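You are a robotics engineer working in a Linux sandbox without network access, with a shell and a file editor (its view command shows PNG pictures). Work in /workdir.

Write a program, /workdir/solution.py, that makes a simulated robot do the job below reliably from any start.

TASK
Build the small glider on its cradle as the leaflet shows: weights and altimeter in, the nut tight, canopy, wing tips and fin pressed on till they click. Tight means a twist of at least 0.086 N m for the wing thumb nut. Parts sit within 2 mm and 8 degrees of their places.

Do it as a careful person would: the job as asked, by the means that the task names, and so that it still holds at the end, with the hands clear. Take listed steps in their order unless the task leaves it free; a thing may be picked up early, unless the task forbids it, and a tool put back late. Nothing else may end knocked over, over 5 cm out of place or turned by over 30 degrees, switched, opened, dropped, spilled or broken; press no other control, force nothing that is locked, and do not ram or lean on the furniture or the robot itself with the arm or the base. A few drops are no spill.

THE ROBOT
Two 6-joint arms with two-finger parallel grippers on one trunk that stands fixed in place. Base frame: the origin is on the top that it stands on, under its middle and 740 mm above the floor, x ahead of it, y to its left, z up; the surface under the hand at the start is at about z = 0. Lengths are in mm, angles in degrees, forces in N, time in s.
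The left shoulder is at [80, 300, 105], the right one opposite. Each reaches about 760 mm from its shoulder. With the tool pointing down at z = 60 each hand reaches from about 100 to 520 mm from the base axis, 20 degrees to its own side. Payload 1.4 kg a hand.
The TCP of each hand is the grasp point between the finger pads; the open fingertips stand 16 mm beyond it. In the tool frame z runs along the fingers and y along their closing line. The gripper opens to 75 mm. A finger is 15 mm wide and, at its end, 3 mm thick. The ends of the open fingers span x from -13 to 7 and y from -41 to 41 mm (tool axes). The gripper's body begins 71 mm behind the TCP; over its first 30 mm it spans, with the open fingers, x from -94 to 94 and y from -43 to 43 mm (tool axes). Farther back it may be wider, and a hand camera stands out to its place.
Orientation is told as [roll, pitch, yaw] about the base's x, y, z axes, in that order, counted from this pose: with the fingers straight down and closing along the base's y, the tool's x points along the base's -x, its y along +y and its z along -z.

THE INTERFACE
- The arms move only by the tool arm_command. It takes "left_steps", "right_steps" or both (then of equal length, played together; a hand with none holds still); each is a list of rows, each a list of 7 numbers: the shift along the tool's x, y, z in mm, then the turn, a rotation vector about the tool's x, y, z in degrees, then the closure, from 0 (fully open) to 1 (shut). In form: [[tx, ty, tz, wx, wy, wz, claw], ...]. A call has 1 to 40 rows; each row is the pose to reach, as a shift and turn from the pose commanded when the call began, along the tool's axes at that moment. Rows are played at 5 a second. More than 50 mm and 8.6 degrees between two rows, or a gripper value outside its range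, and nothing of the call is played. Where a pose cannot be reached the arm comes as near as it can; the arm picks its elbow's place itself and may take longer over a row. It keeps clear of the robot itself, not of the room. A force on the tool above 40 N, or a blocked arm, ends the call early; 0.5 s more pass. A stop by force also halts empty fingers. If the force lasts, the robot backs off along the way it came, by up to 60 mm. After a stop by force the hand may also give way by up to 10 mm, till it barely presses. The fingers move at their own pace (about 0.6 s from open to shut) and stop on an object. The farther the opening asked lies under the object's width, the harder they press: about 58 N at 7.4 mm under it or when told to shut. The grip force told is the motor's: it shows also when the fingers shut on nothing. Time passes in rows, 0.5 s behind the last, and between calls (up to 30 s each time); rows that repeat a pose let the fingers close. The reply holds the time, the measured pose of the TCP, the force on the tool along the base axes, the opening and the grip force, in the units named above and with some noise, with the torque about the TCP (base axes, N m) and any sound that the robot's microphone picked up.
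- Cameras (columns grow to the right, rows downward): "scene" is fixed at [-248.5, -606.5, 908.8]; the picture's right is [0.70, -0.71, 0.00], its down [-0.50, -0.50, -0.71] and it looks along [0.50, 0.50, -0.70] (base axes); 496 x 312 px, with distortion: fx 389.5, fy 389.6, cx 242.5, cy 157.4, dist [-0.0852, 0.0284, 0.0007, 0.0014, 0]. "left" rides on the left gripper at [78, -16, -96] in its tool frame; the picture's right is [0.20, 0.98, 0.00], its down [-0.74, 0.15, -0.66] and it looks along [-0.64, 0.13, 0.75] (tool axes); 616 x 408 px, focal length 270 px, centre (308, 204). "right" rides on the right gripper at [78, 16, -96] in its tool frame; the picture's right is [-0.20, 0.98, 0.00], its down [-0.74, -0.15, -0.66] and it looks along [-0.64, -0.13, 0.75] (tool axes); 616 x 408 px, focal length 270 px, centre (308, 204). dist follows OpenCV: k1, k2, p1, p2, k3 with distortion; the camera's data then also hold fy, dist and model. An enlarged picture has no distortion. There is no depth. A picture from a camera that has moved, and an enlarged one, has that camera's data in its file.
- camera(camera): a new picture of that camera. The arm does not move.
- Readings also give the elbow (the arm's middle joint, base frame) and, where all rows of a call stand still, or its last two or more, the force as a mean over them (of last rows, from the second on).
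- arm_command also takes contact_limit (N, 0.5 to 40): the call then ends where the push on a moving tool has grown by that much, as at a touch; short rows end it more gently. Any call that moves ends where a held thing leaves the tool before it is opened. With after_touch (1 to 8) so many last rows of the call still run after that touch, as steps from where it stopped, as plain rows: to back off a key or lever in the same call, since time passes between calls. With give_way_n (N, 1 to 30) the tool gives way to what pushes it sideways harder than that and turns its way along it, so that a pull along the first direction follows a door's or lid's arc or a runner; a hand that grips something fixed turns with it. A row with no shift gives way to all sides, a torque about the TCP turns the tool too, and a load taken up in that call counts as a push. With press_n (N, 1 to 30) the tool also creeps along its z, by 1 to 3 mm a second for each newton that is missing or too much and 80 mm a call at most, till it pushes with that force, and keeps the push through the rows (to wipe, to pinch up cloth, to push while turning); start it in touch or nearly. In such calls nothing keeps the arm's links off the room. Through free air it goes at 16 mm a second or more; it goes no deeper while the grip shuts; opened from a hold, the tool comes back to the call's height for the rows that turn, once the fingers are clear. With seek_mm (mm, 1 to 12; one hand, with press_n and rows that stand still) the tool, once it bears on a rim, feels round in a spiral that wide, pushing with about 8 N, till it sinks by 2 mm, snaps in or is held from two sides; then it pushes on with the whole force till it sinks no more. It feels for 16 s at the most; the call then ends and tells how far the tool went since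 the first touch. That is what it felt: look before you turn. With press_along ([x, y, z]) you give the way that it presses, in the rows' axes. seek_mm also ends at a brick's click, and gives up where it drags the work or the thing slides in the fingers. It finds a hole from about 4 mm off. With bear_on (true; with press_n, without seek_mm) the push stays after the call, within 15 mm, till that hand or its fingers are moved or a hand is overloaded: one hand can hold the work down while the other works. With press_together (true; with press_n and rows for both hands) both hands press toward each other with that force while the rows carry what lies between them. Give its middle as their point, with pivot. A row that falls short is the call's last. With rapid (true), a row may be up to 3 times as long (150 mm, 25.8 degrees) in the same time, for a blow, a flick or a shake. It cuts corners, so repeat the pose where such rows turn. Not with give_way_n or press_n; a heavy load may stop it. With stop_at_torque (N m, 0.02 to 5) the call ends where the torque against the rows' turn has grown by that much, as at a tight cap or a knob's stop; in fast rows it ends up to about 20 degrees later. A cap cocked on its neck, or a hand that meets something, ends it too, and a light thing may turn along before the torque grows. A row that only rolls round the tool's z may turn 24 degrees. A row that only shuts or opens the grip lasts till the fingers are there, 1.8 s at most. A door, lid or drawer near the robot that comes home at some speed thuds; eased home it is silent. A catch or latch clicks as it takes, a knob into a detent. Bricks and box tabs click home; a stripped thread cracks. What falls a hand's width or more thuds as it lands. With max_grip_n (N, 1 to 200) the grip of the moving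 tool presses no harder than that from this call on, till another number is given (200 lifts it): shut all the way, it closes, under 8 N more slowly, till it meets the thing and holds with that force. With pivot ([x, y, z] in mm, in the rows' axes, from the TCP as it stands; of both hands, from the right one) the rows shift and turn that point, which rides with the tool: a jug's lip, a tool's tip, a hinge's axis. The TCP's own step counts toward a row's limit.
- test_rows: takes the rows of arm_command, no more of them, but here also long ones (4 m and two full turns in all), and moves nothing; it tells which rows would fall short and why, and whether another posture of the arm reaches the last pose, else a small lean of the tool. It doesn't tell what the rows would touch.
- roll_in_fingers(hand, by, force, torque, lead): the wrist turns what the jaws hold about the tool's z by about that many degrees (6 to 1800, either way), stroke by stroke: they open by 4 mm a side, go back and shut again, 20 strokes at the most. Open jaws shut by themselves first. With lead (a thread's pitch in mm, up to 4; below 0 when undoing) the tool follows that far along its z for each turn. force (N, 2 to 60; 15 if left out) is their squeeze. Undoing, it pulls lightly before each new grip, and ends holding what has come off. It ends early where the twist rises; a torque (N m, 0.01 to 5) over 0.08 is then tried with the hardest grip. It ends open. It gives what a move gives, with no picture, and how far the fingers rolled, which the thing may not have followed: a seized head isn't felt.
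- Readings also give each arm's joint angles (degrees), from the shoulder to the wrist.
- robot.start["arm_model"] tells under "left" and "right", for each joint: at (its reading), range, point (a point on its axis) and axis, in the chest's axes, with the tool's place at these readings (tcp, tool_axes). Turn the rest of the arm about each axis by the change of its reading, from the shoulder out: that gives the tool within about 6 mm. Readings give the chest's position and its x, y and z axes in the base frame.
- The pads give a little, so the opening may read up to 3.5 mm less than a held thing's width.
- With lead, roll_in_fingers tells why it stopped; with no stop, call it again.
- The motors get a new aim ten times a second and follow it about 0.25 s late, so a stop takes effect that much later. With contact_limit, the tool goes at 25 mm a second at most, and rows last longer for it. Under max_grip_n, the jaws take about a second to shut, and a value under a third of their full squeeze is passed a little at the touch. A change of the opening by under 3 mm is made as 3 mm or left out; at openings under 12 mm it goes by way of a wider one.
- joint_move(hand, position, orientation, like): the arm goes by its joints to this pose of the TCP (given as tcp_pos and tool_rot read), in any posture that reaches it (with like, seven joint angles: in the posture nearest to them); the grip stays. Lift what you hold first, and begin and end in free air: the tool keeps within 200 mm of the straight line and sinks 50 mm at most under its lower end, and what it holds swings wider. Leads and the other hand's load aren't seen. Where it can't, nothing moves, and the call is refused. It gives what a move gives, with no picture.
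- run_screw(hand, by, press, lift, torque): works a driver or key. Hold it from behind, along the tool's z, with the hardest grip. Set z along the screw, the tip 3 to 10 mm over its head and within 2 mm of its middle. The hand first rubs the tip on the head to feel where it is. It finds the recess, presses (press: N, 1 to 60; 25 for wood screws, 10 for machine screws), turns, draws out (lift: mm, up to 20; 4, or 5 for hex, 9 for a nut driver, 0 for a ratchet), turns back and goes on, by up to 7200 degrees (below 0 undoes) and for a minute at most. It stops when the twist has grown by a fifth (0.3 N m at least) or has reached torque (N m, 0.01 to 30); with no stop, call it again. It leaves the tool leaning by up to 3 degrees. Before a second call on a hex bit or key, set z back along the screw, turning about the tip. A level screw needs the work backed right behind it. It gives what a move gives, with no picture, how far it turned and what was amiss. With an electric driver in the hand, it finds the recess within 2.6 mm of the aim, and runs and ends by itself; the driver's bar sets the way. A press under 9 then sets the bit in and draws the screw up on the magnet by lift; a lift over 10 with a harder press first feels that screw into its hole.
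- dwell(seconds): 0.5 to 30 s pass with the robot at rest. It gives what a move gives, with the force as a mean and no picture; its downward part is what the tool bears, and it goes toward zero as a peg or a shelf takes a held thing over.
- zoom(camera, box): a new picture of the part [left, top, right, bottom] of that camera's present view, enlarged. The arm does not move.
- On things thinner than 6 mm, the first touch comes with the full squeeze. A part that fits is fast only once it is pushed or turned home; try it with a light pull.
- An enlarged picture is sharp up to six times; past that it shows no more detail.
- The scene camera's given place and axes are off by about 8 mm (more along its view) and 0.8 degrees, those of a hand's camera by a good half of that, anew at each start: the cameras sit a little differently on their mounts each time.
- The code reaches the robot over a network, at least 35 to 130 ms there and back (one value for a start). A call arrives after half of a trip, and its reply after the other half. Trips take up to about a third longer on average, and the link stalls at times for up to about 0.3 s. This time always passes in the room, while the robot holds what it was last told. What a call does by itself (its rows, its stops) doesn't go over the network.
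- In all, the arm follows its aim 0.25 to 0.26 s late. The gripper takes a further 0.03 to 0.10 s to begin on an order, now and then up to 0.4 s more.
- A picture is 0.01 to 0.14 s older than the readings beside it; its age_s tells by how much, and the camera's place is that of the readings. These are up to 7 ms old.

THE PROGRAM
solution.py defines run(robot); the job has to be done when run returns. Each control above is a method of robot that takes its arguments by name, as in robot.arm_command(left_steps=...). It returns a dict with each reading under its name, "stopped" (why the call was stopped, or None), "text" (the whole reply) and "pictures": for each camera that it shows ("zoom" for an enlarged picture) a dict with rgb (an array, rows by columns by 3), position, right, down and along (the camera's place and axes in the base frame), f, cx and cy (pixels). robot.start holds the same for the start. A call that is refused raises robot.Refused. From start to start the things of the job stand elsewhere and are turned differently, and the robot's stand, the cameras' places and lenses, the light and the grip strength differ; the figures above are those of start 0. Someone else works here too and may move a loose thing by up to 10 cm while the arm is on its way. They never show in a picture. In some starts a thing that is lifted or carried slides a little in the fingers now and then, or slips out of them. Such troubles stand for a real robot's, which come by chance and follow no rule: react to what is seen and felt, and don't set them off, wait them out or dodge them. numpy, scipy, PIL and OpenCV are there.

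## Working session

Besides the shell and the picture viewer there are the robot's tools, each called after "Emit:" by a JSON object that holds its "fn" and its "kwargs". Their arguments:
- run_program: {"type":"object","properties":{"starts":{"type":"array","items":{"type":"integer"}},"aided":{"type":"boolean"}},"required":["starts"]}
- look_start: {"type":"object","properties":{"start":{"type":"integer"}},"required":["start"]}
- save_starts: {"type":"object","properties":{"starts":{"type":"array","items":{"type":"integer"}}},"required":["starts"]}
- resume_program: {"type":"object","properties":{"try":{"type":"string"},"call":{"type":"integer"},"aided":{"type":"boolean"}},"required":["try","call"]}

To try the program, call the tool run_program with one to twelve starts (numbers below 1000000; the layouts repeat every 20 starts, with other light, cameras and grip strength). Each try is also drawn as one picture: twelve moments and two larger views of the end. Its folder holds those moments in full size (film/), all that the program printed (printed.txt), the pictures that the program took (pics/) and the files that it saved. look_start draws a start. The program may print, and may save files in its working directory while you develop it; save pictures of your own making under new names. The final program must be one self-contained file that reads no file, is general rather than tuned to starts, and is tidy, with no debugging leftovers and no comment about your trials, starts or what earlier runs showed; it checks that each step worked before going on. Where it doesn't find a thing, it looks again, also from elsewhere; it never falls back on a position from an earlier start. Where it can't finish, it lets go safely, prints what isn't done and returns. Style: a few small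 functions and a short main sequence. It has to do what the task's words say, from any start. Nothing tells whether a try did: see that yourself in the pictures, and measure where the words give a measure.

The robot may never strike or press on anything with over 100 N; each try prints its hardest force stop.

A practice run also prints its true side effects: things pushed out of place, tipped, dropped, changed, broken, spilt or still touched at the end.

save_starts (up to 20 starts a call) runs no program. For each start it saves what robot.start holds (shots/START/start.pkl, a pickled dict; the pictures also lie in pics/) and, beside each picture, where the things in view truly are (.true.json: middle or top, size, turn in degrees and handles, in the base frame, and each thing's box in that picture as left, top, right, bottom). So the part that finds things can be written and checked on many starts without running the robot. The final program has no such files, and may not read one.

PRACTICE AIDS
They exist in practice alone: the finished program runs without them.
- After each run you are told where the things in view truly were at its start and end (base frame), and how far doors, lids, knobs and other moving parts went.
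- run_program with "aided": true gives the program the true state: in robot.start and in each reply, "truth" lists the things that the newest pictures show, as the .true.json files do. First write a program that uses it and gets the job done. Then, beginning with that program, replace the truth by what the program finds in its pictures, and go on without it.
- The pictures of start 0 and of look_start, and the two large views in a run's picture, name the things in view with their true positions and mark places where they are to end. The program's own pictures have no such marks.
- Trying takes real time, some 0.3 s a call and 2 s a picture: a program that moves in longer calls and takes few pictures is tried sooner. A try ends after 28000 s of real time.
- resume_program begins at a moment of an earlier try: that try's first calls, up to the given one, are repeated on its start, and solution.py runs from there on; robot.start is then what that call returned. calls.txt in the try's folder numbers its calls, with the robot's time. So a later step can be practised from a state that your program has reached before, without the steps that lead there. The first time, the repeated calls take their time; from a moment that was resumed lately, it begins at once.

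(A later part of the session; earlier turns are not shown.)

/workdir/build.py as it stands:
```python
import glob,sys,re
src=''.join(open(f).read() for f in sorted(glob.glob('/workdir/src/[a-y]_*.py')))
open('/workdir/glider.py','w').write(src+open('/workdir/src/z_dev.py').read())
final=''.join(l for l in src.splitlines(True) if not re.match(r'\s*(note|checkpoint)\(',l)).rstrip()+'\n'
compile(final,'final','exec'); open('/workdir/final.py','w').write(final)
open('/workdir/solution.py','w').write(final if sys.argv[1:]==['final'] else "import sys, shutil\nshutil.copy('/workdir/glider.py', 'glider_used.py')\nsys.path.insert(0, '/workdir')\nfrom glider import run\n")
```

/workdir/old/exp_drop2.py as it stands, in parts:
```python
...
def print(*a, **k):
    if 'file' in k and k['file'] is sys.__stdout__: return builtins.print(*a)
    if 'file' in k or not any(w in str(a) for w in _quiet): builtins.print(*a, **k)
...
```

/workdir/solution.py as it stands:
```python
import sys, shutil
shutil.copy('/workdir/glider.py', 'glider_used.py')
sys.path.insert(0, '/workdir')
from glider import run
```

View /workdir/pics/a.png

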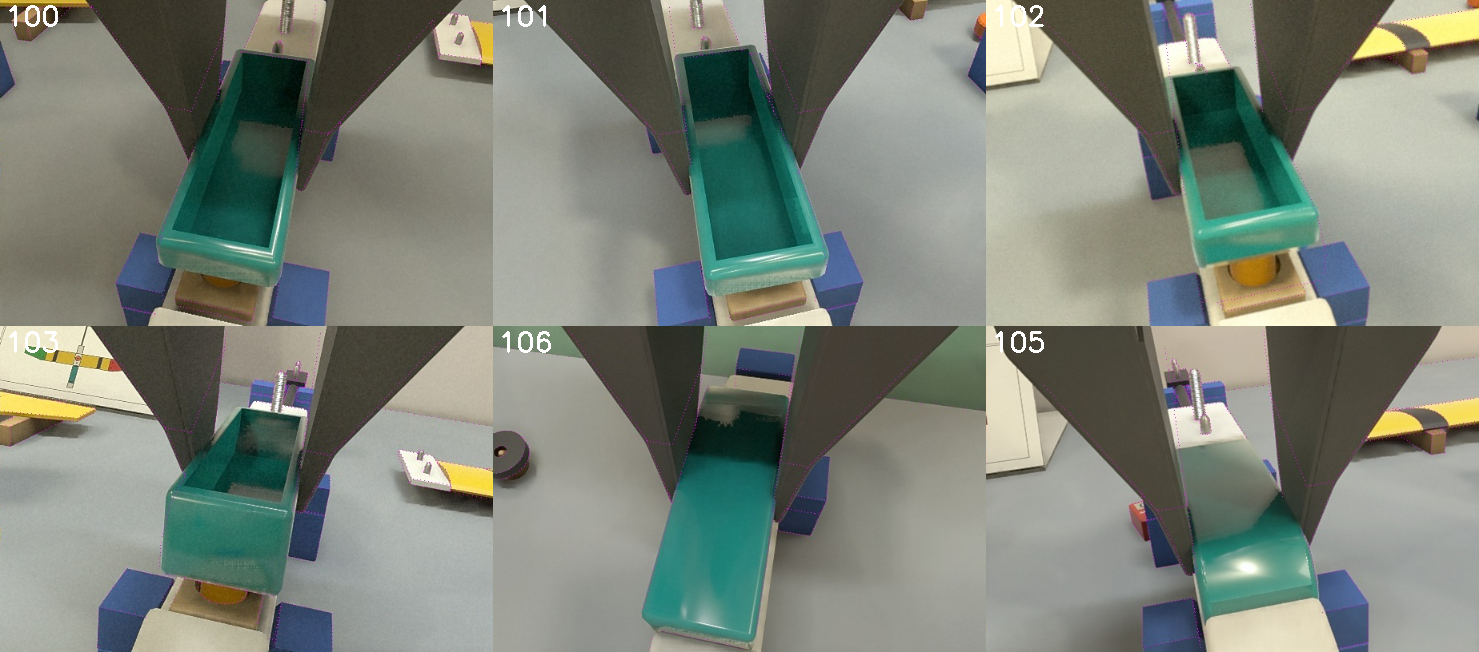

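```bash
cd /workdir && ls exp.py 2>/dev/null; python build.py final && diff old/final_051.py solution.py; awk 'length>120' solution.py | wc -l; grep -nE "open\(|pickle|note\(|checkpoint|truth\b" solution.py; python -c "import solution; print('ok')"
```

```text
402c402
<     aside: float = 0.0  # how far along x it keeps off its place on the way in
---
>     aside: float = 0.0  # how far along x it keeps off a wall at first; then it leans as far toward it, as a guide
1740c1740
<         sink(arm, target(offset, thing.drop + bool(thing.button)), 7, point())
---
>         sink(arm, target(offset - thing.aside * X, thing.drop + bool(thing.button)), 7, point())
1746c1746,1747
<         if arm.clicked or (centred and off[2] < thing.drop + 3.3 + 0.75 * thing.deeper):
---
>         front_hole = off[2] + twin[2, 0] * abs(thing.shape.low[0]) / 2  # it is higher on a tilted part
>         if arm.clicked or (centred and front_hole < thing.drop + 3.3 + 0.6 * thing.deeper):
0
751:    """A Kalman filter on what lies between an arm's readings and the truth on the board."""
ok
```

Emit:
{"fn": "run_program", "kwargs": {"starts": [130,131,132,133,134,135,136,137,138,143], "aided": false}}

```text
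start 130: the program ran to its end; ended at 1098 s after 699 calls; force stops 0; side effects: none; picture: runs/054_start130/film.png
truly, at the start (base frame, mm): altimeter middle [410.0, 77.0, 22.0], turned -55.0 degrees; yellow wing middle [493.0, -415.0, 29.0], turned -90.0 degrees; black wing washer middle [278.0, -260.0, 22.0], turned -90.0 degrees; tailplane middle [473.0, 70.0, 25.0], turned -90.0 degrees; teal canopy middle [280.0, 64.0, 20.0], turned 165.0 degrees; wing thumb nut middle [426.0, -391.0, 16.0], turned -59.0 degrees; green wing tip middle [348.0, 222.0, 38.0], turned -90.0 degrees; red wing tip middle [348.0, -537.0, 38.0], turned -90.0 degrees; orange fin middle [281.0, -420.0, 53.0], turned -90.0 degrees; small glider leaflet middle [639.0, 165.0, 142.0], turned -90.0 degrees; red terry cloth middle [327.0, -747.0, 20.0], its own corners [[317.0, -721.0, 3.0], [431.0, -722.0, 3.0], [440.0, -750.0, 3.0], [245.0, -680.0, 3.0]], 26% lying open; white fuselage middle [413.0, -150.0, 65.0], turned -90.0 degrees; yellow polishing cloth middle [83.0, -899.0, 24.0], its own corners [[163.0, -875.0, 3.0], [142.0, -949.0, 10.0], [102.0, -955.0, 1.0], [57.0, -816.0, 2.0]], 22% lying open; grey sock middle [261.0, -920.0, 29.0], its own corners (two of the hem, then the upper outer ends) [[235.0, -956.0, 5.0], [290.0, -904.0, 9.0], [248.0, -885.0, 10.0], [293.0, -879.0, 10.0]], the middle of its top edge [259.0, -959.0, 35.0], 21% lying open; glider rigging board middle [473.0, -120.0, 37.0], turned -90.0 degrees; orange t-shirt middle [572.0, -740.0, 35.0], its own corners (two of the hem, then the upper outer ends) [[491.0, -735.0, 2.0], [567.0, -717.0, 1.0], [588.0, -838.0, 1.0], [511.0, -667.0, 3.0]], the middle of its top edge [664.0,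 -793.0, 2.0], 17% lying open
truly, at the end (base frame, mm): yellow wing middle [373.0, -150.0, 80.0], turned -90.0 degrees; black wing washer middle [379.0, -150.0, 84.0], turned 105.0 degrees; tailplane middle [569.0, -150.0, 63.0], turned -90.0 degrees; teal canopy middle [301.0, -150.0, 63.0], turned -89.0 degrees; wing thumb nut middle [380.0, -150.0, 93.0], turned -29.0 degrees; green wing tip middle [373.0, 59.0, 97.0], turned -90.0 degrees; red wing tip middle [373.0, -360.0, 97.0], turned -90.0 degrees; orange fin middle [571.0, -150.0, 98.0], turned -90.0 degrees; white fuselage middle [414.0, -150.0, 65.0], turned -90.0 degrees; glider rigging board middle [473.0, -120.0, 37.0], turned -90.0 degrees; small glider leaflet middle [639.0, 165.0, 142.0], turned -90.0 degrees; red terry cloth middle [327.0, -747.0, 20.0], its own corners [[317.0, -721.0, 3.0], [431.0, -722.0, 3.0], [440.0, -750.0, 3.0], [245.0, -680.0, 3.0]], 26% lying open
The glider is built.

start 131: the program ran to its end; ended at 1190 s after 780 calls; force stops 0; side effects: none; picture: runs/054_start131/film.png
truly, at the start (base frame, mm): altimeter middle [327.0, 41.0, 22.0], turned 85.0 degrees; yellow wing middle [493.0, -365.0, 29.0], turned -90.0 degrees; black wing washer middle [278.0, -210.0, 22.0], turned -90.0 degrees; tailplane middle [473.0, 120.0, 25.0], turned -90.0 degrees; teal canopy middle [297.0, 172.0, 20.0], turned 74.0 degrees; wing thumb nut middle [225.0, -209.0, 16.0], turned 132.0 degrees; green wing tip middle [348.0, 272.0, 38.0], turned -90.0 degrees; red wing tip middle [348.0, -487.0, 38.0], turned -90.0 degrees; orange fin middle [281.0, -370.0, 53.0], turned -90.0 degrees; white fuselage middle [413.0, -100.0, 65.0], turned -90.0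 degrees; small glider leaflet middle [639.0, 215.0, 142.0], turned -90.0 degrees; glider rigging board middle [473.0, -70.0, 37.0], turned -90.0 degrees; red terry cloth middle [327.0, -697.0, 20.0], its own corners [[317.0, -671.0, 3.0], [431.0, -672.0, 3.0], [440.0, -700.0, 3.0], [245.0, -630.0, 3.0]], 26% lying open; orange t-shirt middle [572.0, -690.0, 35.0], its own corners (two of the hem, then the upper outer ends) [[491.0, -685.0, 2.0], [567.0, -667.0, 1.0], [588.0, -788.0, 1.0], [511.0, -617.0, 3.0]], the middle of its top edge [664.0, -743.0, 2.0], 17% lying open
truly, at the end (base frame, mm): yellow wing middle [373.0, -100.0, 80.0], turned -90.0 degrees; black wing washer middle [379.0, -100.0, 84.0], turned 106.0 degrees; tailplane middle [569.0, -100.0, 63.0], turned -90.0 degrees; teal canopy middle [301.0, -100.0, 63.0], turned -90.0 degrees; wing thumb nut middle [380.0, -100.0, 93.0], turned 113.0 degrees; green wing tip middle [372.0, 109.0, 97.0], turned -90.0 degrees; red wing tip middle [374.0, -310.0, 97.0], turned -90.0 degrees; orange fin middle [571.0, -100.0, 98.0], turned -90.0 degrees; white fuselage middle [414.0, -100.0, 65.0], turned -90.0 degrees; glider rigging board middle [473.0, -70.0, 37.0], turned -90.0 degrees; red terry cloth middle [327.0, -697.0, 20.0], its own corners [[317.0, -671.0, 3.0], [431.0, -672.0, 3.0], [440.0, -700.0, 3.0], [245.0, -630.0, 3.0]], 26% lying open; small glider leaflet middle [639.0, 215.0, 142.0], turned -90.0 degrees
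The glider is built.

start 132: the program ran to its end; ended at 1323 s after 875 calls; force stops 0; side effects: none; picture: runs/054_start132/film.png
truly, at the start (base frame, mm): altimeter middle [416.0, 175.0, 22.0], turned -109.0 degrees; yellow wing middle [493.0, -365.0, 29.0], turned -90.0 degrees; black wing washer middle [278.0, -210.0, 22.0], turned -90.0 degrees; tailplane middle [473.0, 120.0, 25.0], turned -90.0 degrees; teal canopy middle [344.0, 146.0, 20.0], turned -41.0 degrees; wing thumb nut middle [428.0, -289.0, 16.0], turned -161.0 degrees; green wing tip middle [348.0, 272.0, 38.0], turned -90.0 degrees; red wing tip middle [348.0, -487.0, 38.0], turned -90.0 degrees; orange fin middle [281.0, -370.0, 53.0], turned -90.0 degrees; white fuselage middle [413.0, -100.0, 65.0], turned -90.0 degrees; small glider leaflet middle [639.0, 215.0, 142.0], turned -90.0 degrees; glider rigging board middle [473.0, -70.0, 37.0], turned -90.0 degrees; red terry cloth middle [327.0, -697.0, 20.0], its own corners [[317.0, -671.0, 3.0], [431.0, -672.0, 3.0], [440.0, -700.0, 3.0], [245.0, -630.0, 3.0]], 26% lying open; orange t-shirt middle [572.0, -690.0, 35.0], its own corners (two of the hem, then the upper outer ends) [[491.0, -685.0, 2.0], [567.0, -667.0, 1.0], [588.0, -788.0, 1.0], [511.0, -617.0, 3.0]], the middle of its top edge [664.0, -743.0, 2.0], 17% lying open
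truly, at the end (base frame, mm): yellow wing middle [374.0, -101.0, 80.0], turned -90.0 degrees; black wing washer middle [380.0, -101.0, 84.0], turned 135.0 degrees; tailplane middle [569.0, -100.0, 63.0], turned -90.0 degrees; teal canopy middle [301.0, -100.0, 63.0], turned -90.0 degrees; wing thumb nut middle [380.0, -100.0, 93.0], turned -166.0 degrees; green wing tip middle [374.0, 109.0, 97.0], turned -90.0 degrees; red wing tip middle [373.0, -310.0, 97.0], turned -90.0 degrees; orange fin middle [571.0, -100.0, 98.0], turned -91.0 degrees; white fuselage middle [414.0, -100.0, 65.0], turned -90.0 degrees; red terry cloth middle [327.0, -697.0, 20.0], its own corners [[317.0, -671.0, 3.0], [431.0, -672.0, 3.0], [440.0, -700.0, 3.0], [245.0, -630.0, 3.0]], 26% lying open; glider rigging board middle [473.0, -70.0, 37.0], turned -90.0 degrees; small glider leaflet middle [639.0, 215.0, 142.0], turned -90.0 degrees
canopy: it is not where it was
The glider is built.

start 133: the program ran to its end; ended at 1177 s after 780 calls; force stops 0; side effects: none; picture: runs/054_start133/film.png
truly, at the start (base frame, mm): brass nose weight middle [146.0, 132.0, 13.0], turned -149.0 degrees; brass nose weight middle [147.0, 177.0, 13.0], turned -118.0 degrees; altimeter middle [265.0, 18.0, 22.0], turned 61.0 degrees; yellow wing middle [443.0, -365.0, 29.0], turned -90.0 degrees; black wing washer middle [228.0, -210.0, 22.0], turned -90.0 degrees; tailplane middle [423.0, 120.0, 25.0], turned -90.0 degrees; teal canopy middle [220.0, 176.0, 20.0], turned -15.0 degrees; wing thumb nut middle [320.0, -182.0, 16.0], turned 7.0 degrees; green wing tip middle [298.0, 272.0, 38.0], turned -90.0 degrees; red wing tip middle [298.0, -487.0, 38.0],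 turned -90.0 degrees; orange fin middle [231.0, -370.0, 53.0], turned -90.0 degrees; small glider leaflet middle [589.0, 215.0, 142.0], turned -90.0 degrees; white fuselage middle [363.0, -100.0, 65.0], turned -90.0 degrees; glider rigging board middle [423.0, -70.0, 37.0], turned -90.0 degrees; orange t-shirt middle [522.0, -690.0, 35.0], its own corners (two of the hem, then the upper outer ends) [[441.0, -685.0, 2.0], [517.0, -667.0, 1.0], [538.0, -788.0, 1.0], [461.0, -617.0, 3.0]], the middle of its top edge [614.0, -743.0, 2.0], 17% lying open; red terry cloth middle [277.0, -697.0, 20.0], its own corners [[267.0, -671.0, 3.0], [381.0, -672.0, 3.0], [390.0, -700.0, 3.0], [195.0, -630.0, 3.0]], 26% lying open
truly, at the end (base frame, mm): yellow wing middle [323.0, -100.0, 80.0], turned -91.0 degrees; black wing washer middle [330.0, -100.0, 84.0], turned -46.0 degrees; tailplane middle [519.0, -100.0, 63.0], turned -90.0 degrees; teal canopy middle [251.0, -100.0, 63.0], turned -90.0 degrees; wing thumb nut middle [330.0, -100.0, 93.0], turned 37.0 degrees; green wing tip middle [325.0, 109.0, 97.0], turned -90.0 degrees; red wing tip middle [322.0, -310.0, 97.0], turned -91.0 degrees; orange fin middle [521.0, -100.0, 98.0], turned -90.0 degrees; white fuselage middle [364.0, -100.0, 65.0], turned -90.0 degrees; small glider leaflet middle [589.0, 215.0, 142.0], turned -90.0 degrees; glider rigging board middle [423.0, -70.0, 37.0], turned -90.0 degrees; red terry cloth middle [277.0, -697.0, 20.0], its own corners [[267.0, -671.0, 3.0], [381.0, -672.0, 3.0], [390.0, -700.0, 3.0], [195.0, -630.0, 3.0]], 26% lying open
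The glider is built.

start 134: the program ran to its end; ended at 1211 s after 802 calls; force stops 0; side effects: none; picture: runs/054_start134/film.png
truly, at the start (base frame, mm): brass nose weight middle [138.0, 64.0, 6.0], turned -90.0 degrees; brass nose weight middle [204.0, -63.0, 22.0], turned 105.0 degrees; altimeter middle [335.0, 27.0, 22.0], turned 82.0 degrees; yellow wing middle [443.0, -365.0, 29.0], turned -90.0 degrees; black wing washer middle [228.0, -210.0, 22.0], turned -90.0 degrees; tailplane middle [423.0, 120.0, 25.0], turned -90.0 degrees; teal canopy middle [217.0, 113.0, 20.0], turned -107.0 degrees; wing thumb nut middle [527.0, -368.0, 16.0], turned 126.0 degrees; green wing tip middle [298.0, 272.0, 38.0], turned -90.0 degrees; red wing tip middle [298.0, -487.0, 38.0], turned -90.0 degrees; orange fin middle [231.0, -370.0, 53.0], turned -90.0 degrees; small glider leaflet middle [589.0, 215.0, 142.0], turned -90.0 degrees; white fuselage middle [363.0, -100.0, 65.0], turned -90.0 degrees; glider rigging board middle [423.0, -70.0, 37.0], turned -90.0 degrees; orange t-shirt middle [522.0, -690.0, 35.0], its own corners (two of the hem, then the upper outer ends) [[441.0, -685.0, 2.0], [517.0, -667.0, 1.0], [538.0, -788.0, 1.0], [461.0, -617.0, 3.0]], the middle of its top edge [614.0, -743.0, 2.0], 17% lying open; red terry cloth middle [277.0, -697.0, 20.0], its own corners [[267.0, -671.0, 3.0], [381.0, -672.0, 3.0], [390.0, -700.0, 3.0], [195.0, -630.0, 3.0]], 26% lying open
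truly, at the end (base frame, mm): yellow wing middle [323.0, -101.0, 80.0], turned -90.0 degrees; black wing washer middle [329.0, -101.0, 84.0], turned 162.0 degrees; tailplane middle [519.0, -100.0, 63.0], turned -90.0 degrees; teal canopy middle [250.0, -100.0, 63.0], turned -90.0 degrees; wing thumb nut middle [329.0, -100.0, 93.0], turned 144.0 degrees; green wing tip middle [322.0, 109.0, 97.0], turned -89.0 degrees; red wing tip middle [324.0, -310.0, 97.0], turned -90.0 degrees; orange fin middle [521.0, -100.0, 98.0], turned -90.0 degrees; white fuselage middle [363.0, -100.0, 65.0], turned -90.0 degrees; small glider leaflet middle [589.0, 215.0, 142.0], turned -90.0 degrees; glider rigging board middle [423.0, -70.0, 37.0], turned -90.0 degrees; red terry cloth middle [277.0, -697.0, 20.0], its own corners [[267.0, -671.0, 3.0], [381.0, -672.0, 3.0], [390.0, -700.0, 3.0], [195.0, -630.0, 3.0]], 26% lying open
The glider is built.

start 135: the program ran to its end; ended at 1248 s after 839 calls; force stops 0; side effects: none; picture: runs/054_start135/film.png
truly, at the start (base frame, mm): brass nose weight middle [221.0, 73.0, 22.0], turned -49.0 degrees; brass nose weight middle [232.0, -84.0, 22.0], turned -54.0 degrees; altimeter middle [384.0, 100.0, 22.0], turned -34.0 degrees; yellow wing middle [493.0, -415.0, 29.0], turned -90.0 degrees; tailplane middle [473.0, 70.0, 25.0], turned -90.0 degrees; teal canopy middle [436.0, -65.0, 20.0], turned -54.0 degrees; green wing tip middle [348.0, 222.0, 38.0], turned -90.0 degrees; red wing tip middle [348.0, -537.0, 38.0], turned -90.0 degrees; orange fin middle [281.0, -420.0, 53.0], turned -90.0 degrees; red terry cloth middle [327.0, -747.0, 20.0], its own corners [[317.0, -721.0, 3.0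], [431.0, -722.0, 3.0], [440.0, -750.0, 3.0], [245.0, -680.0, 3.0]], 26% lying open; small glider leaflet middle [639.0, 165.0, 142.0], turned -90.0 degrees; white fuselage middle [413.0, -150.0, 65.0], turned -90.0 degrees; grey sock middle [261.0, -920.0, 29.0], its own corners (two of the hem, then the upper outer ends) [[235.0, -956.0, 5.0], [290.0, -904.0, 9.0], [248.0, -885.0, 10.0], [293.0, -879.0, 10.0]], the middle of its top edge [259.0, -959.0, 35.0], 21% lying open; yellow polishing cloth middle [83.0, -899.0, 24.0], its own corners [[163.0, -875.0, 3.0], [142.0, -949.0, 10.0], [102.0, -955.0, 1.0], [57.0, -816.0, 2.0]], 22% lying open; orange t-shirt middle [572.0, -740.0, 35.0], its own corners (two of the hem, then the upper outer ends) [[491.0, -735.0, 2.0], [567.0, -717.0, 1.0], [588.0, -838.0, 1.0], [511.0, -667.0, 3.0]], the middle of its top edge [664.0, -793.0, 2.0], 17% lying open; glider rigging board middle [473.0, -120.0, 37.0], turned -90.0 degrees
truly, at the end (base frame, mm): yellow wing middle [373.0, -150.0, 80.0], turned -90.0 degrees; black wing washer middle [380.0, -150.0, 84.0], turned -89.0 degrees; tailplane middle [569.0, -150.0, 63.0], turned -90.0 degrees; teal canopy middle [300.0, -150.0, 63.0], turned -90.0 degrees; wing thumb nut middle [379.0, -150.0, 93.0], turned -139.0 degrees; green wing tip middle [373.0, 59.0, 97.0], turned -90.0 degrees; red wing tip middle [374.0, -360.0, 97.0], turned -90.0 degrees; orange fin middle [571.0, -150.0, 98.0], turned -90.0 degrees; white fuselage middle [413.0, -150.0, 65.0], turned -90.0 degrees; glider rigging board middle [473.0, -120.0, 37.0], turned -90.0 degrees; small glider leaflet middle [639.0, 165.0, 142.0], turned -90.0 degrees; red terry cloth middle [327.0, -747.0, 20.0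], its own corners [[317.0, -721.0, 3.0], [431.0, -722.0, 3.0], [440.0, -750.0, 3.0], [245.0, -680.0, 3.0]], 26% lying open
tailplane: it is gripped at the wrong height
The glider is built.

start 136: the program ran to its end; ended at 1153 s after 785 calls; force stops 0; side effects: none; picture: runs/054_start136/film.png
truly, at the start (base frame, mm): brass nose weight middle [88.0, -30.0, 13.0], turned -80.0 degrees; brass nose weight middle [162.0, 85.0, 22.0], turned -157.0 degrees; altimeter middle [316.0, 123.0, 22.0], turned -106.0 degrees; yellow wing middle [443.0, -365.0, 29.0], turned -90.0 degrees; black wing washer middle [228.0, -210.0, 22.0], turned -90.0 degrees; tailplane middle [423.0, 120.0, 25.0], turned -90.0 degrees; teal canopy middle [258.0, -5.0, 20.0], turned 47.0 degrees; wing thumb nut middle [520.0, -166.0, 16.0], turned -49.0 degrees; green wing tip middle [298.0, 272.0, 38.0], turned -90.0 degrees; red wing tip middle [298.0, -487.0, 38.0], turned -90.0 degrees; orange fin middle [231.0, -370.0, 53.0], turned -90.0 degrees; small glider leaflet middle [589.0, 215.0, 142.0], turned -90.0 degrees; white fuselage middle [363.0, -100.0, 65.0], turned -90.0 degrees; glider rigging board middle [423.0, -70.0, 37.0], turned -90.0 degrees; orange t-shirt middle [522.0, -690.0, 35.0], its own corners (two of the hem, then the upper outer ends) [[441.0, -685.0, 2.0], [517.0, -667.0, 1.0], [538.0, -788.0, 1.0], [461.0, -617.0, 3.0]], the middle of its top edge [614.0, -743.0, 2.0], 17% lying open; red terry cloth middle [277.0, -697.0, 20.0], its own corners [[267.0, -671.0, 3.0], [381.0, -672.0, 3.0], [390.0, -700.0, 3.0], [195.0, -630.0, 3.0]], 26% lying open
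truly, at the end (base frame, mm): yellow wing middle [323.0, -100.0, 80.0], turned -90.0 degrees; black wing washer middle [329.0, -100.0, 84.0], turned -70.0 degrees; tailplane middle [519.0, -100.0, 63.0], turned -90.0 degrees; teal canopy middle [250.0, -100.0, 63.0], turned -90.0 degrees; wing thumb nut middle [329.0, -100.0, 93.0], turned -54.0 degrees; green wing tip middle [322.0, 109.0, 97.0], turned -90.0 degrees; red wing tip middle [325.0, -310.0, 97.0], turned -89.0 degrees; orange fin middle [521.0, -100.0, 98.0], turned -90.0 degrees; white fuselage middle [363.0, -100.0, 65.0], turned -90.0 degrees; small glider leaflet middle [589.0, 215.0, 142.0], turned -90.0 degrees; glider rigging board middle [423.0, -70.0, 37.0], turned -90.0 degrees; red terry cloth middle [277.0, -697.0, 20.0], its own corners [[267.0, -671.0, 3.0], [381.0, -672.0, 3.0], [390.0, -700.0, 3.0], [195.0, -630.0, 3.0]], 26% lying open
The glider is built.

start 137: the program ran to its end; ended at 1408 s after 942 calls; force stops 0; side effects: none; picture: runs/054_start137/film.png
truly, at the start (base frame, mm): brass nose weight middle [222.0, 218.0, 22.0], turned 75.0 degrees; brass nose weight middle [285.0, 312.0, 22.0], turned -66.0 degrees; altimeter middle [390.0, 96.0, 22.0], turned 92.0 degrees; yellow wing middle [493.0, -265.0, 29.0], turned -90.0 degrees; black wing washer middle [278.0, -110.0, 22.0], turned -90.0 degrees; tailplane middle [473.0, 220.0, 25.0], turned -90.0 degrees; teal canopy middle [328.0, 180.0, 20.0], turned -9.0 degrees; wing thumb nut middle [381.0, -77.0, 16.0], turned 149.0 degrees; green wing tip middle [348.0, 372.0, 38.0], turned -90.0 degrees; red wing tip middle [348.0, -387.0, 38.0], turned -90.0 degrees; orange fin middle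 [281.0, -270.0, 53.0], turned -90.0 degrees; small glider leaflet middle [639.0, 315.0, 142.0], turned -90.0 degrees; glider rigging board middle [473.0, 30.0, 37.0], turned -90.0 degrees; white fuselage middle [413.0, 0.0, 65.0], turned -90.0 degrees; red terry cloth middle [327.0, -597.0, 20.0], its own corners [[317.0, -571.0, 3.0], [431.0, -572.0, 3.0], [440.0, -600.0, 3.0], [245.0, -530.0, 3.0]], 26% lying open; orange t-shirt middle [572.0, -590.0, 35.0], its own corners (two of the hem, then the upper outer ends) [[491.0, -585.0, 2.0], [567.0, -567.0, 1.0], [588.0, -688.0, 1.0], [511.0, -517.0, 3.0]], the middle of its top edge [664.0, -643.0, 2.0], 17% lying open
truly, at the end (base frame, mm): yellow wing middle [374.0, 1.0, 80.0], turned -90.0 degrees; tailplane middle [569.0, 0.0, 63.0], turned -90.0 degrees; teal canopy middle [301.0, 0.0, 63.0], turned -90.0 degrees; wing thumb nut middle [380.0, 0.0, 93.0], turned -95.0 degrees; green wing tip middle [374.0, 210.0, 97.0], turned -90.0 degrees; red wing tip middle [375.0, -209.0, 97.0], turned -90.0 degrees; orange fin middle [571.0, 0.0, 98.0], turned -90.0 degrees; red terry cloth middle [327.0, -597.0, 20.0], its own corners [[317.0, -571.0, 3.0], [431.0, -572.0, 3.0], [440.0, -600.0, 3.0], [245.0, -530.0, 3.0]], 26% lying open; small glider leaflet middle [639.0, 315.0, 142.0], turned -90.0 degrees; white fuselage middle [414.0, 0.0, 65.0], turned -90.0 degrees; orange t-shirt middle [572.0, -590.0, 35.0], its own corners (two of the hem, then the upper outer ends) [[491.0, -585.0, 2.0], [567.0, -567.0, 1.0], [588.0, -688.0, 1.0], [511.0, -517.0, 3.0]], the middle of its top edge [664.0, -643.0, 2.0], 17% lying open; glider rigging board middle [473.0, 30.0, 37.0], turned -90.0 degrees; grey sock middle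 [261.0, -770.0, 29.0], its own corners (two of the hem, then the upper outer ends) [[235.0, -806.0, 5.0], [290.0, -754.0, 9.0], [248.0, -735.0, 10.0], [293.0, -729.0, 10.0]], the middle of its top edge [259.0, -809.0, 35.0], 21% lying open
fin: stopped in row 4 (left hand): the arm was blocked; the commanded pose is now the measured one
The glider is built.

start 138: the program ran to its end; ended at 1185 s after 802 calls; force stops 0; side effects: none; picture: runs/054_start138/film.png
truly, at the start (base frame, mm): altimeter middle [262.0, 80.0, 22.0], turned -147.0 degrees; yellow wing middle [443.0, -315.0, 29.0], turned -90.0 degrees; black wing washer middle [228.0, -160.0, 22.0], turned -90.0 degrees; tailplane middle [423.0, 170.0, 25.0], turned -90.0 degrees; teal canopy middle [346.0, 204.0, 20.0], turned -172.0 degrees; wing thumb nut middle [166.0, -76.0, 16.0], turned -131.0 degrees; green wing tip middle [298.0, 322.0, 38.0], turned -90.0 degrees; red wing tip middle [298.0, -437.0, 38.0], turned -90.0 degrees; orange fin middle [231.0, -320.0, 53.0], turned -90.0 degrees; small glider leaflet middle [589.0, 265.0, 142.0], turned -90.0 degrees; white fuselage middle [363.0, -50.0, 65.0], turned -90.0 degrees; glider rigging board middle [423.0, -20.0, 37.0], turned -90.0 degrees; orange t-shirt middle [522.0, -640.0, 35.0], its own corners (two of the hem, then the upper outer ends) [[441.0, -635.0, 2.0], [517.0, -617.0, 1.0], [538.0, -738.0, 1.0], [461.0, -567.0, 3.0]], the middle of its top edge [614.0, -693.0, 2.0], 17% lying open; red terry cloth middle [277.0, -647.0, 20.0], its own corners [[267.0, -621.0, 3.0], [381.0, -622.0, 3.0], [390.0, -650.0, 3.0], [195.0, -580.0, 3.0]], 26% lying open
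truly, at the end (base frame, mm): yellow wing middle [324.0, -51.0, 80.0], turned -90.0 degrees; black wing washer middle [330.0, -50.0, 84.0], turned 135.0 degrees; tailplane middle [519.0, -50.0, 63.0], turned -90.0 degrees; teal canopy middle [251.0, -50.0, 63.0], turned -90.0 degrees; wing thumb nut middle [330.0, -50.0, 93.0], turned 176.0 degrees; green wing tip middle [323.0, 159.0, 97.0], turned -90.0 degrees; red wing tip middle [325.0, -260.0, 97.0], turned -90.0 degrees; orange fin middle [521.0, -50.0, 98.0], turned -90.0 degrees; red terry cloth middle [277.0, -647.0, 20.0], its own corners [[267.0, -621.0, 3.0], [381.0, -622.0, 3.0], [390.0, -650.0, 3.0], [195.0, -580.0, 3.0]], 26% lying open; white fuselage middle [364.0, -50.0, 65.0], turned -90.0 degrees; small glider leaflet middle [589.0, 265.0, 142.0], turned -90.0 degrees; glider rigging board middle [423.0, -20.0, 37.0], turned -90.0 degrees; orange t-shirt middle [522.0, -640.0, 35.0], its own corners (two of the hem, then the upper outer ends) [[441.0, -635.0, 2.0], [517.0, -617.0, 1.0], [538.0, -738.0, 1.0], [461.0, -567.0, 3.0]], the middle of its top edge [614.0, -693.0, 2.0], 17% lying open
canopy: it is not where it was
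The glider is built.

start 143: the program ran to its end; ended at 1401 s after 894 calls; force stops 0; side effects: none; picture: runs/054_start143/film.png
truly, at the start (base frame, mm): altimeter middle [284.0, 134.0, 22.0], turned -151.0 degrees; yellow wing middle [493.0, -365.0, 29.0], turned -90.0 degrees; black wing washer middle [278.0, -210.0, 22.0], turned -90.0 degrees; tailplane middle [473.0, 120.0, 25.0], turned -90.0 degrees; teal canopy middle [372.0, 123.0, 20.0], turned -166.0 degrees; wing thumb nut middle [424.0, -64.0, 16.0], turned -101.0 degrees; green wing tip middle [348.0, 272.0, 38.0], turned -90.0 degrees; red wing tip middle [348.0, -487.0, 38.0], turned -90.0 degrees; orange fin middle [281.0, -370.0, 53.0], turned -90.0 degrees; white fuselage middle [413.0, -100.0, 65.0], turned -90.0 degrees; small glider leaflet middle [639.0, 215.0, 142.0], turned -90.0 degrees; glider rigging board middle [473.0, -70.0, 37.0], turned -90.0 degrees; red terry cloth middle [327.0, -697.0, 20.0], its own corners [[317.0, -671.0, 3.0], [431.0, -672.0, 3.0], [440.0, -700.0, 3.0], [245.0, -630.0, 3.0]], 26% lying open; orange t-shirt middle [572.0, -690.0, 35.0], its own corners (two of the hem, then the upper outer ends) [[491.0, -685.0, 2.0], [567.0, -667.0, 1.0], [588.0, -788.0, 1.0], [511.0, -617.0, 3.0]], the middle of its top edge [664.0, -743.0, 2.0], 17% lying open
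truly, at the end (base frame, mm): yellow wing middle [374.0, -100.0, 80.0], turned -90.0 degrees; black wing washer middle [380.0, -100.0, 84.0], turned -30.0 degrees; tailplane middle [569.0, -100.0, 63.0], turned -90.0 degrees; teal canopy middle [301.0, -100.0, 63.0], turned -90.0 degrees; wing thumb nut middle [380.0, -100.0, 93.0], turned 60.0 degrees; green wing tip middle [373.0, 109.0, 97.0], turned -90.0 degrees; red wing tip middle [375.0, -310.0, 97.0], turned -89.0 degrees; orange fin middle [571.0, -100.0, 98.0], turned -90.0 degrees; white fuselage middle [414.0, -100.0, 65.0], turned -90.0 degrees; red terry cloth middle [327.0, -697.0, 20.0], its own corners [[317.0, -671.0, 3.0], [431.0, -672.0, 3.0], [440.0, -700.0, 3.0], [245.0, -630.0, 3.0]], 26% lying open; glider rigging board middle [473.0, -70.0, 37.0], turned -90.0 degrees; small glider leaflet middle [639.0, 215.0, 142.0], turned -90.0 degrees
nut: it is not where it was
nut: the hand meets something
nut: the hand meets something
nut: the hand meets something
nut: the fingers met something
The glider is built.
```

```bash
cd /workdir && ls -la solution.py && python -m py_compile solution.py && echo compiled && wc -l solution.py && grep -nE "open\(|pickle|truth|imwrite|\.save\(|import exp|np\.load" solution.py; grep -nE "^(import|from) " solution.py; ls -d */ | head -30
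```

```text
-rw-r--r-- 1 agent agent 96394 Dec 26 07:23 solution.py
compiled
1961 solution.py
751:    """A Kalman filter on what lies between an arm's readings and the truth on the board."""
6:import itertools
7:from contextlib import suppress
8:from dataclasses import dataclass
10:import cv2
11:import numpy as np
12:from numpy.linalg import inv, norm
13:from scipy.linalg import block_diag
14:from scipy.optimize import linprog
15:from scipy.spatial import ConvexHull
16:from scipy.spatial.transform import Rotation
__pycache__/
old/
pics/
runs/
shots/
src/
start0/
```

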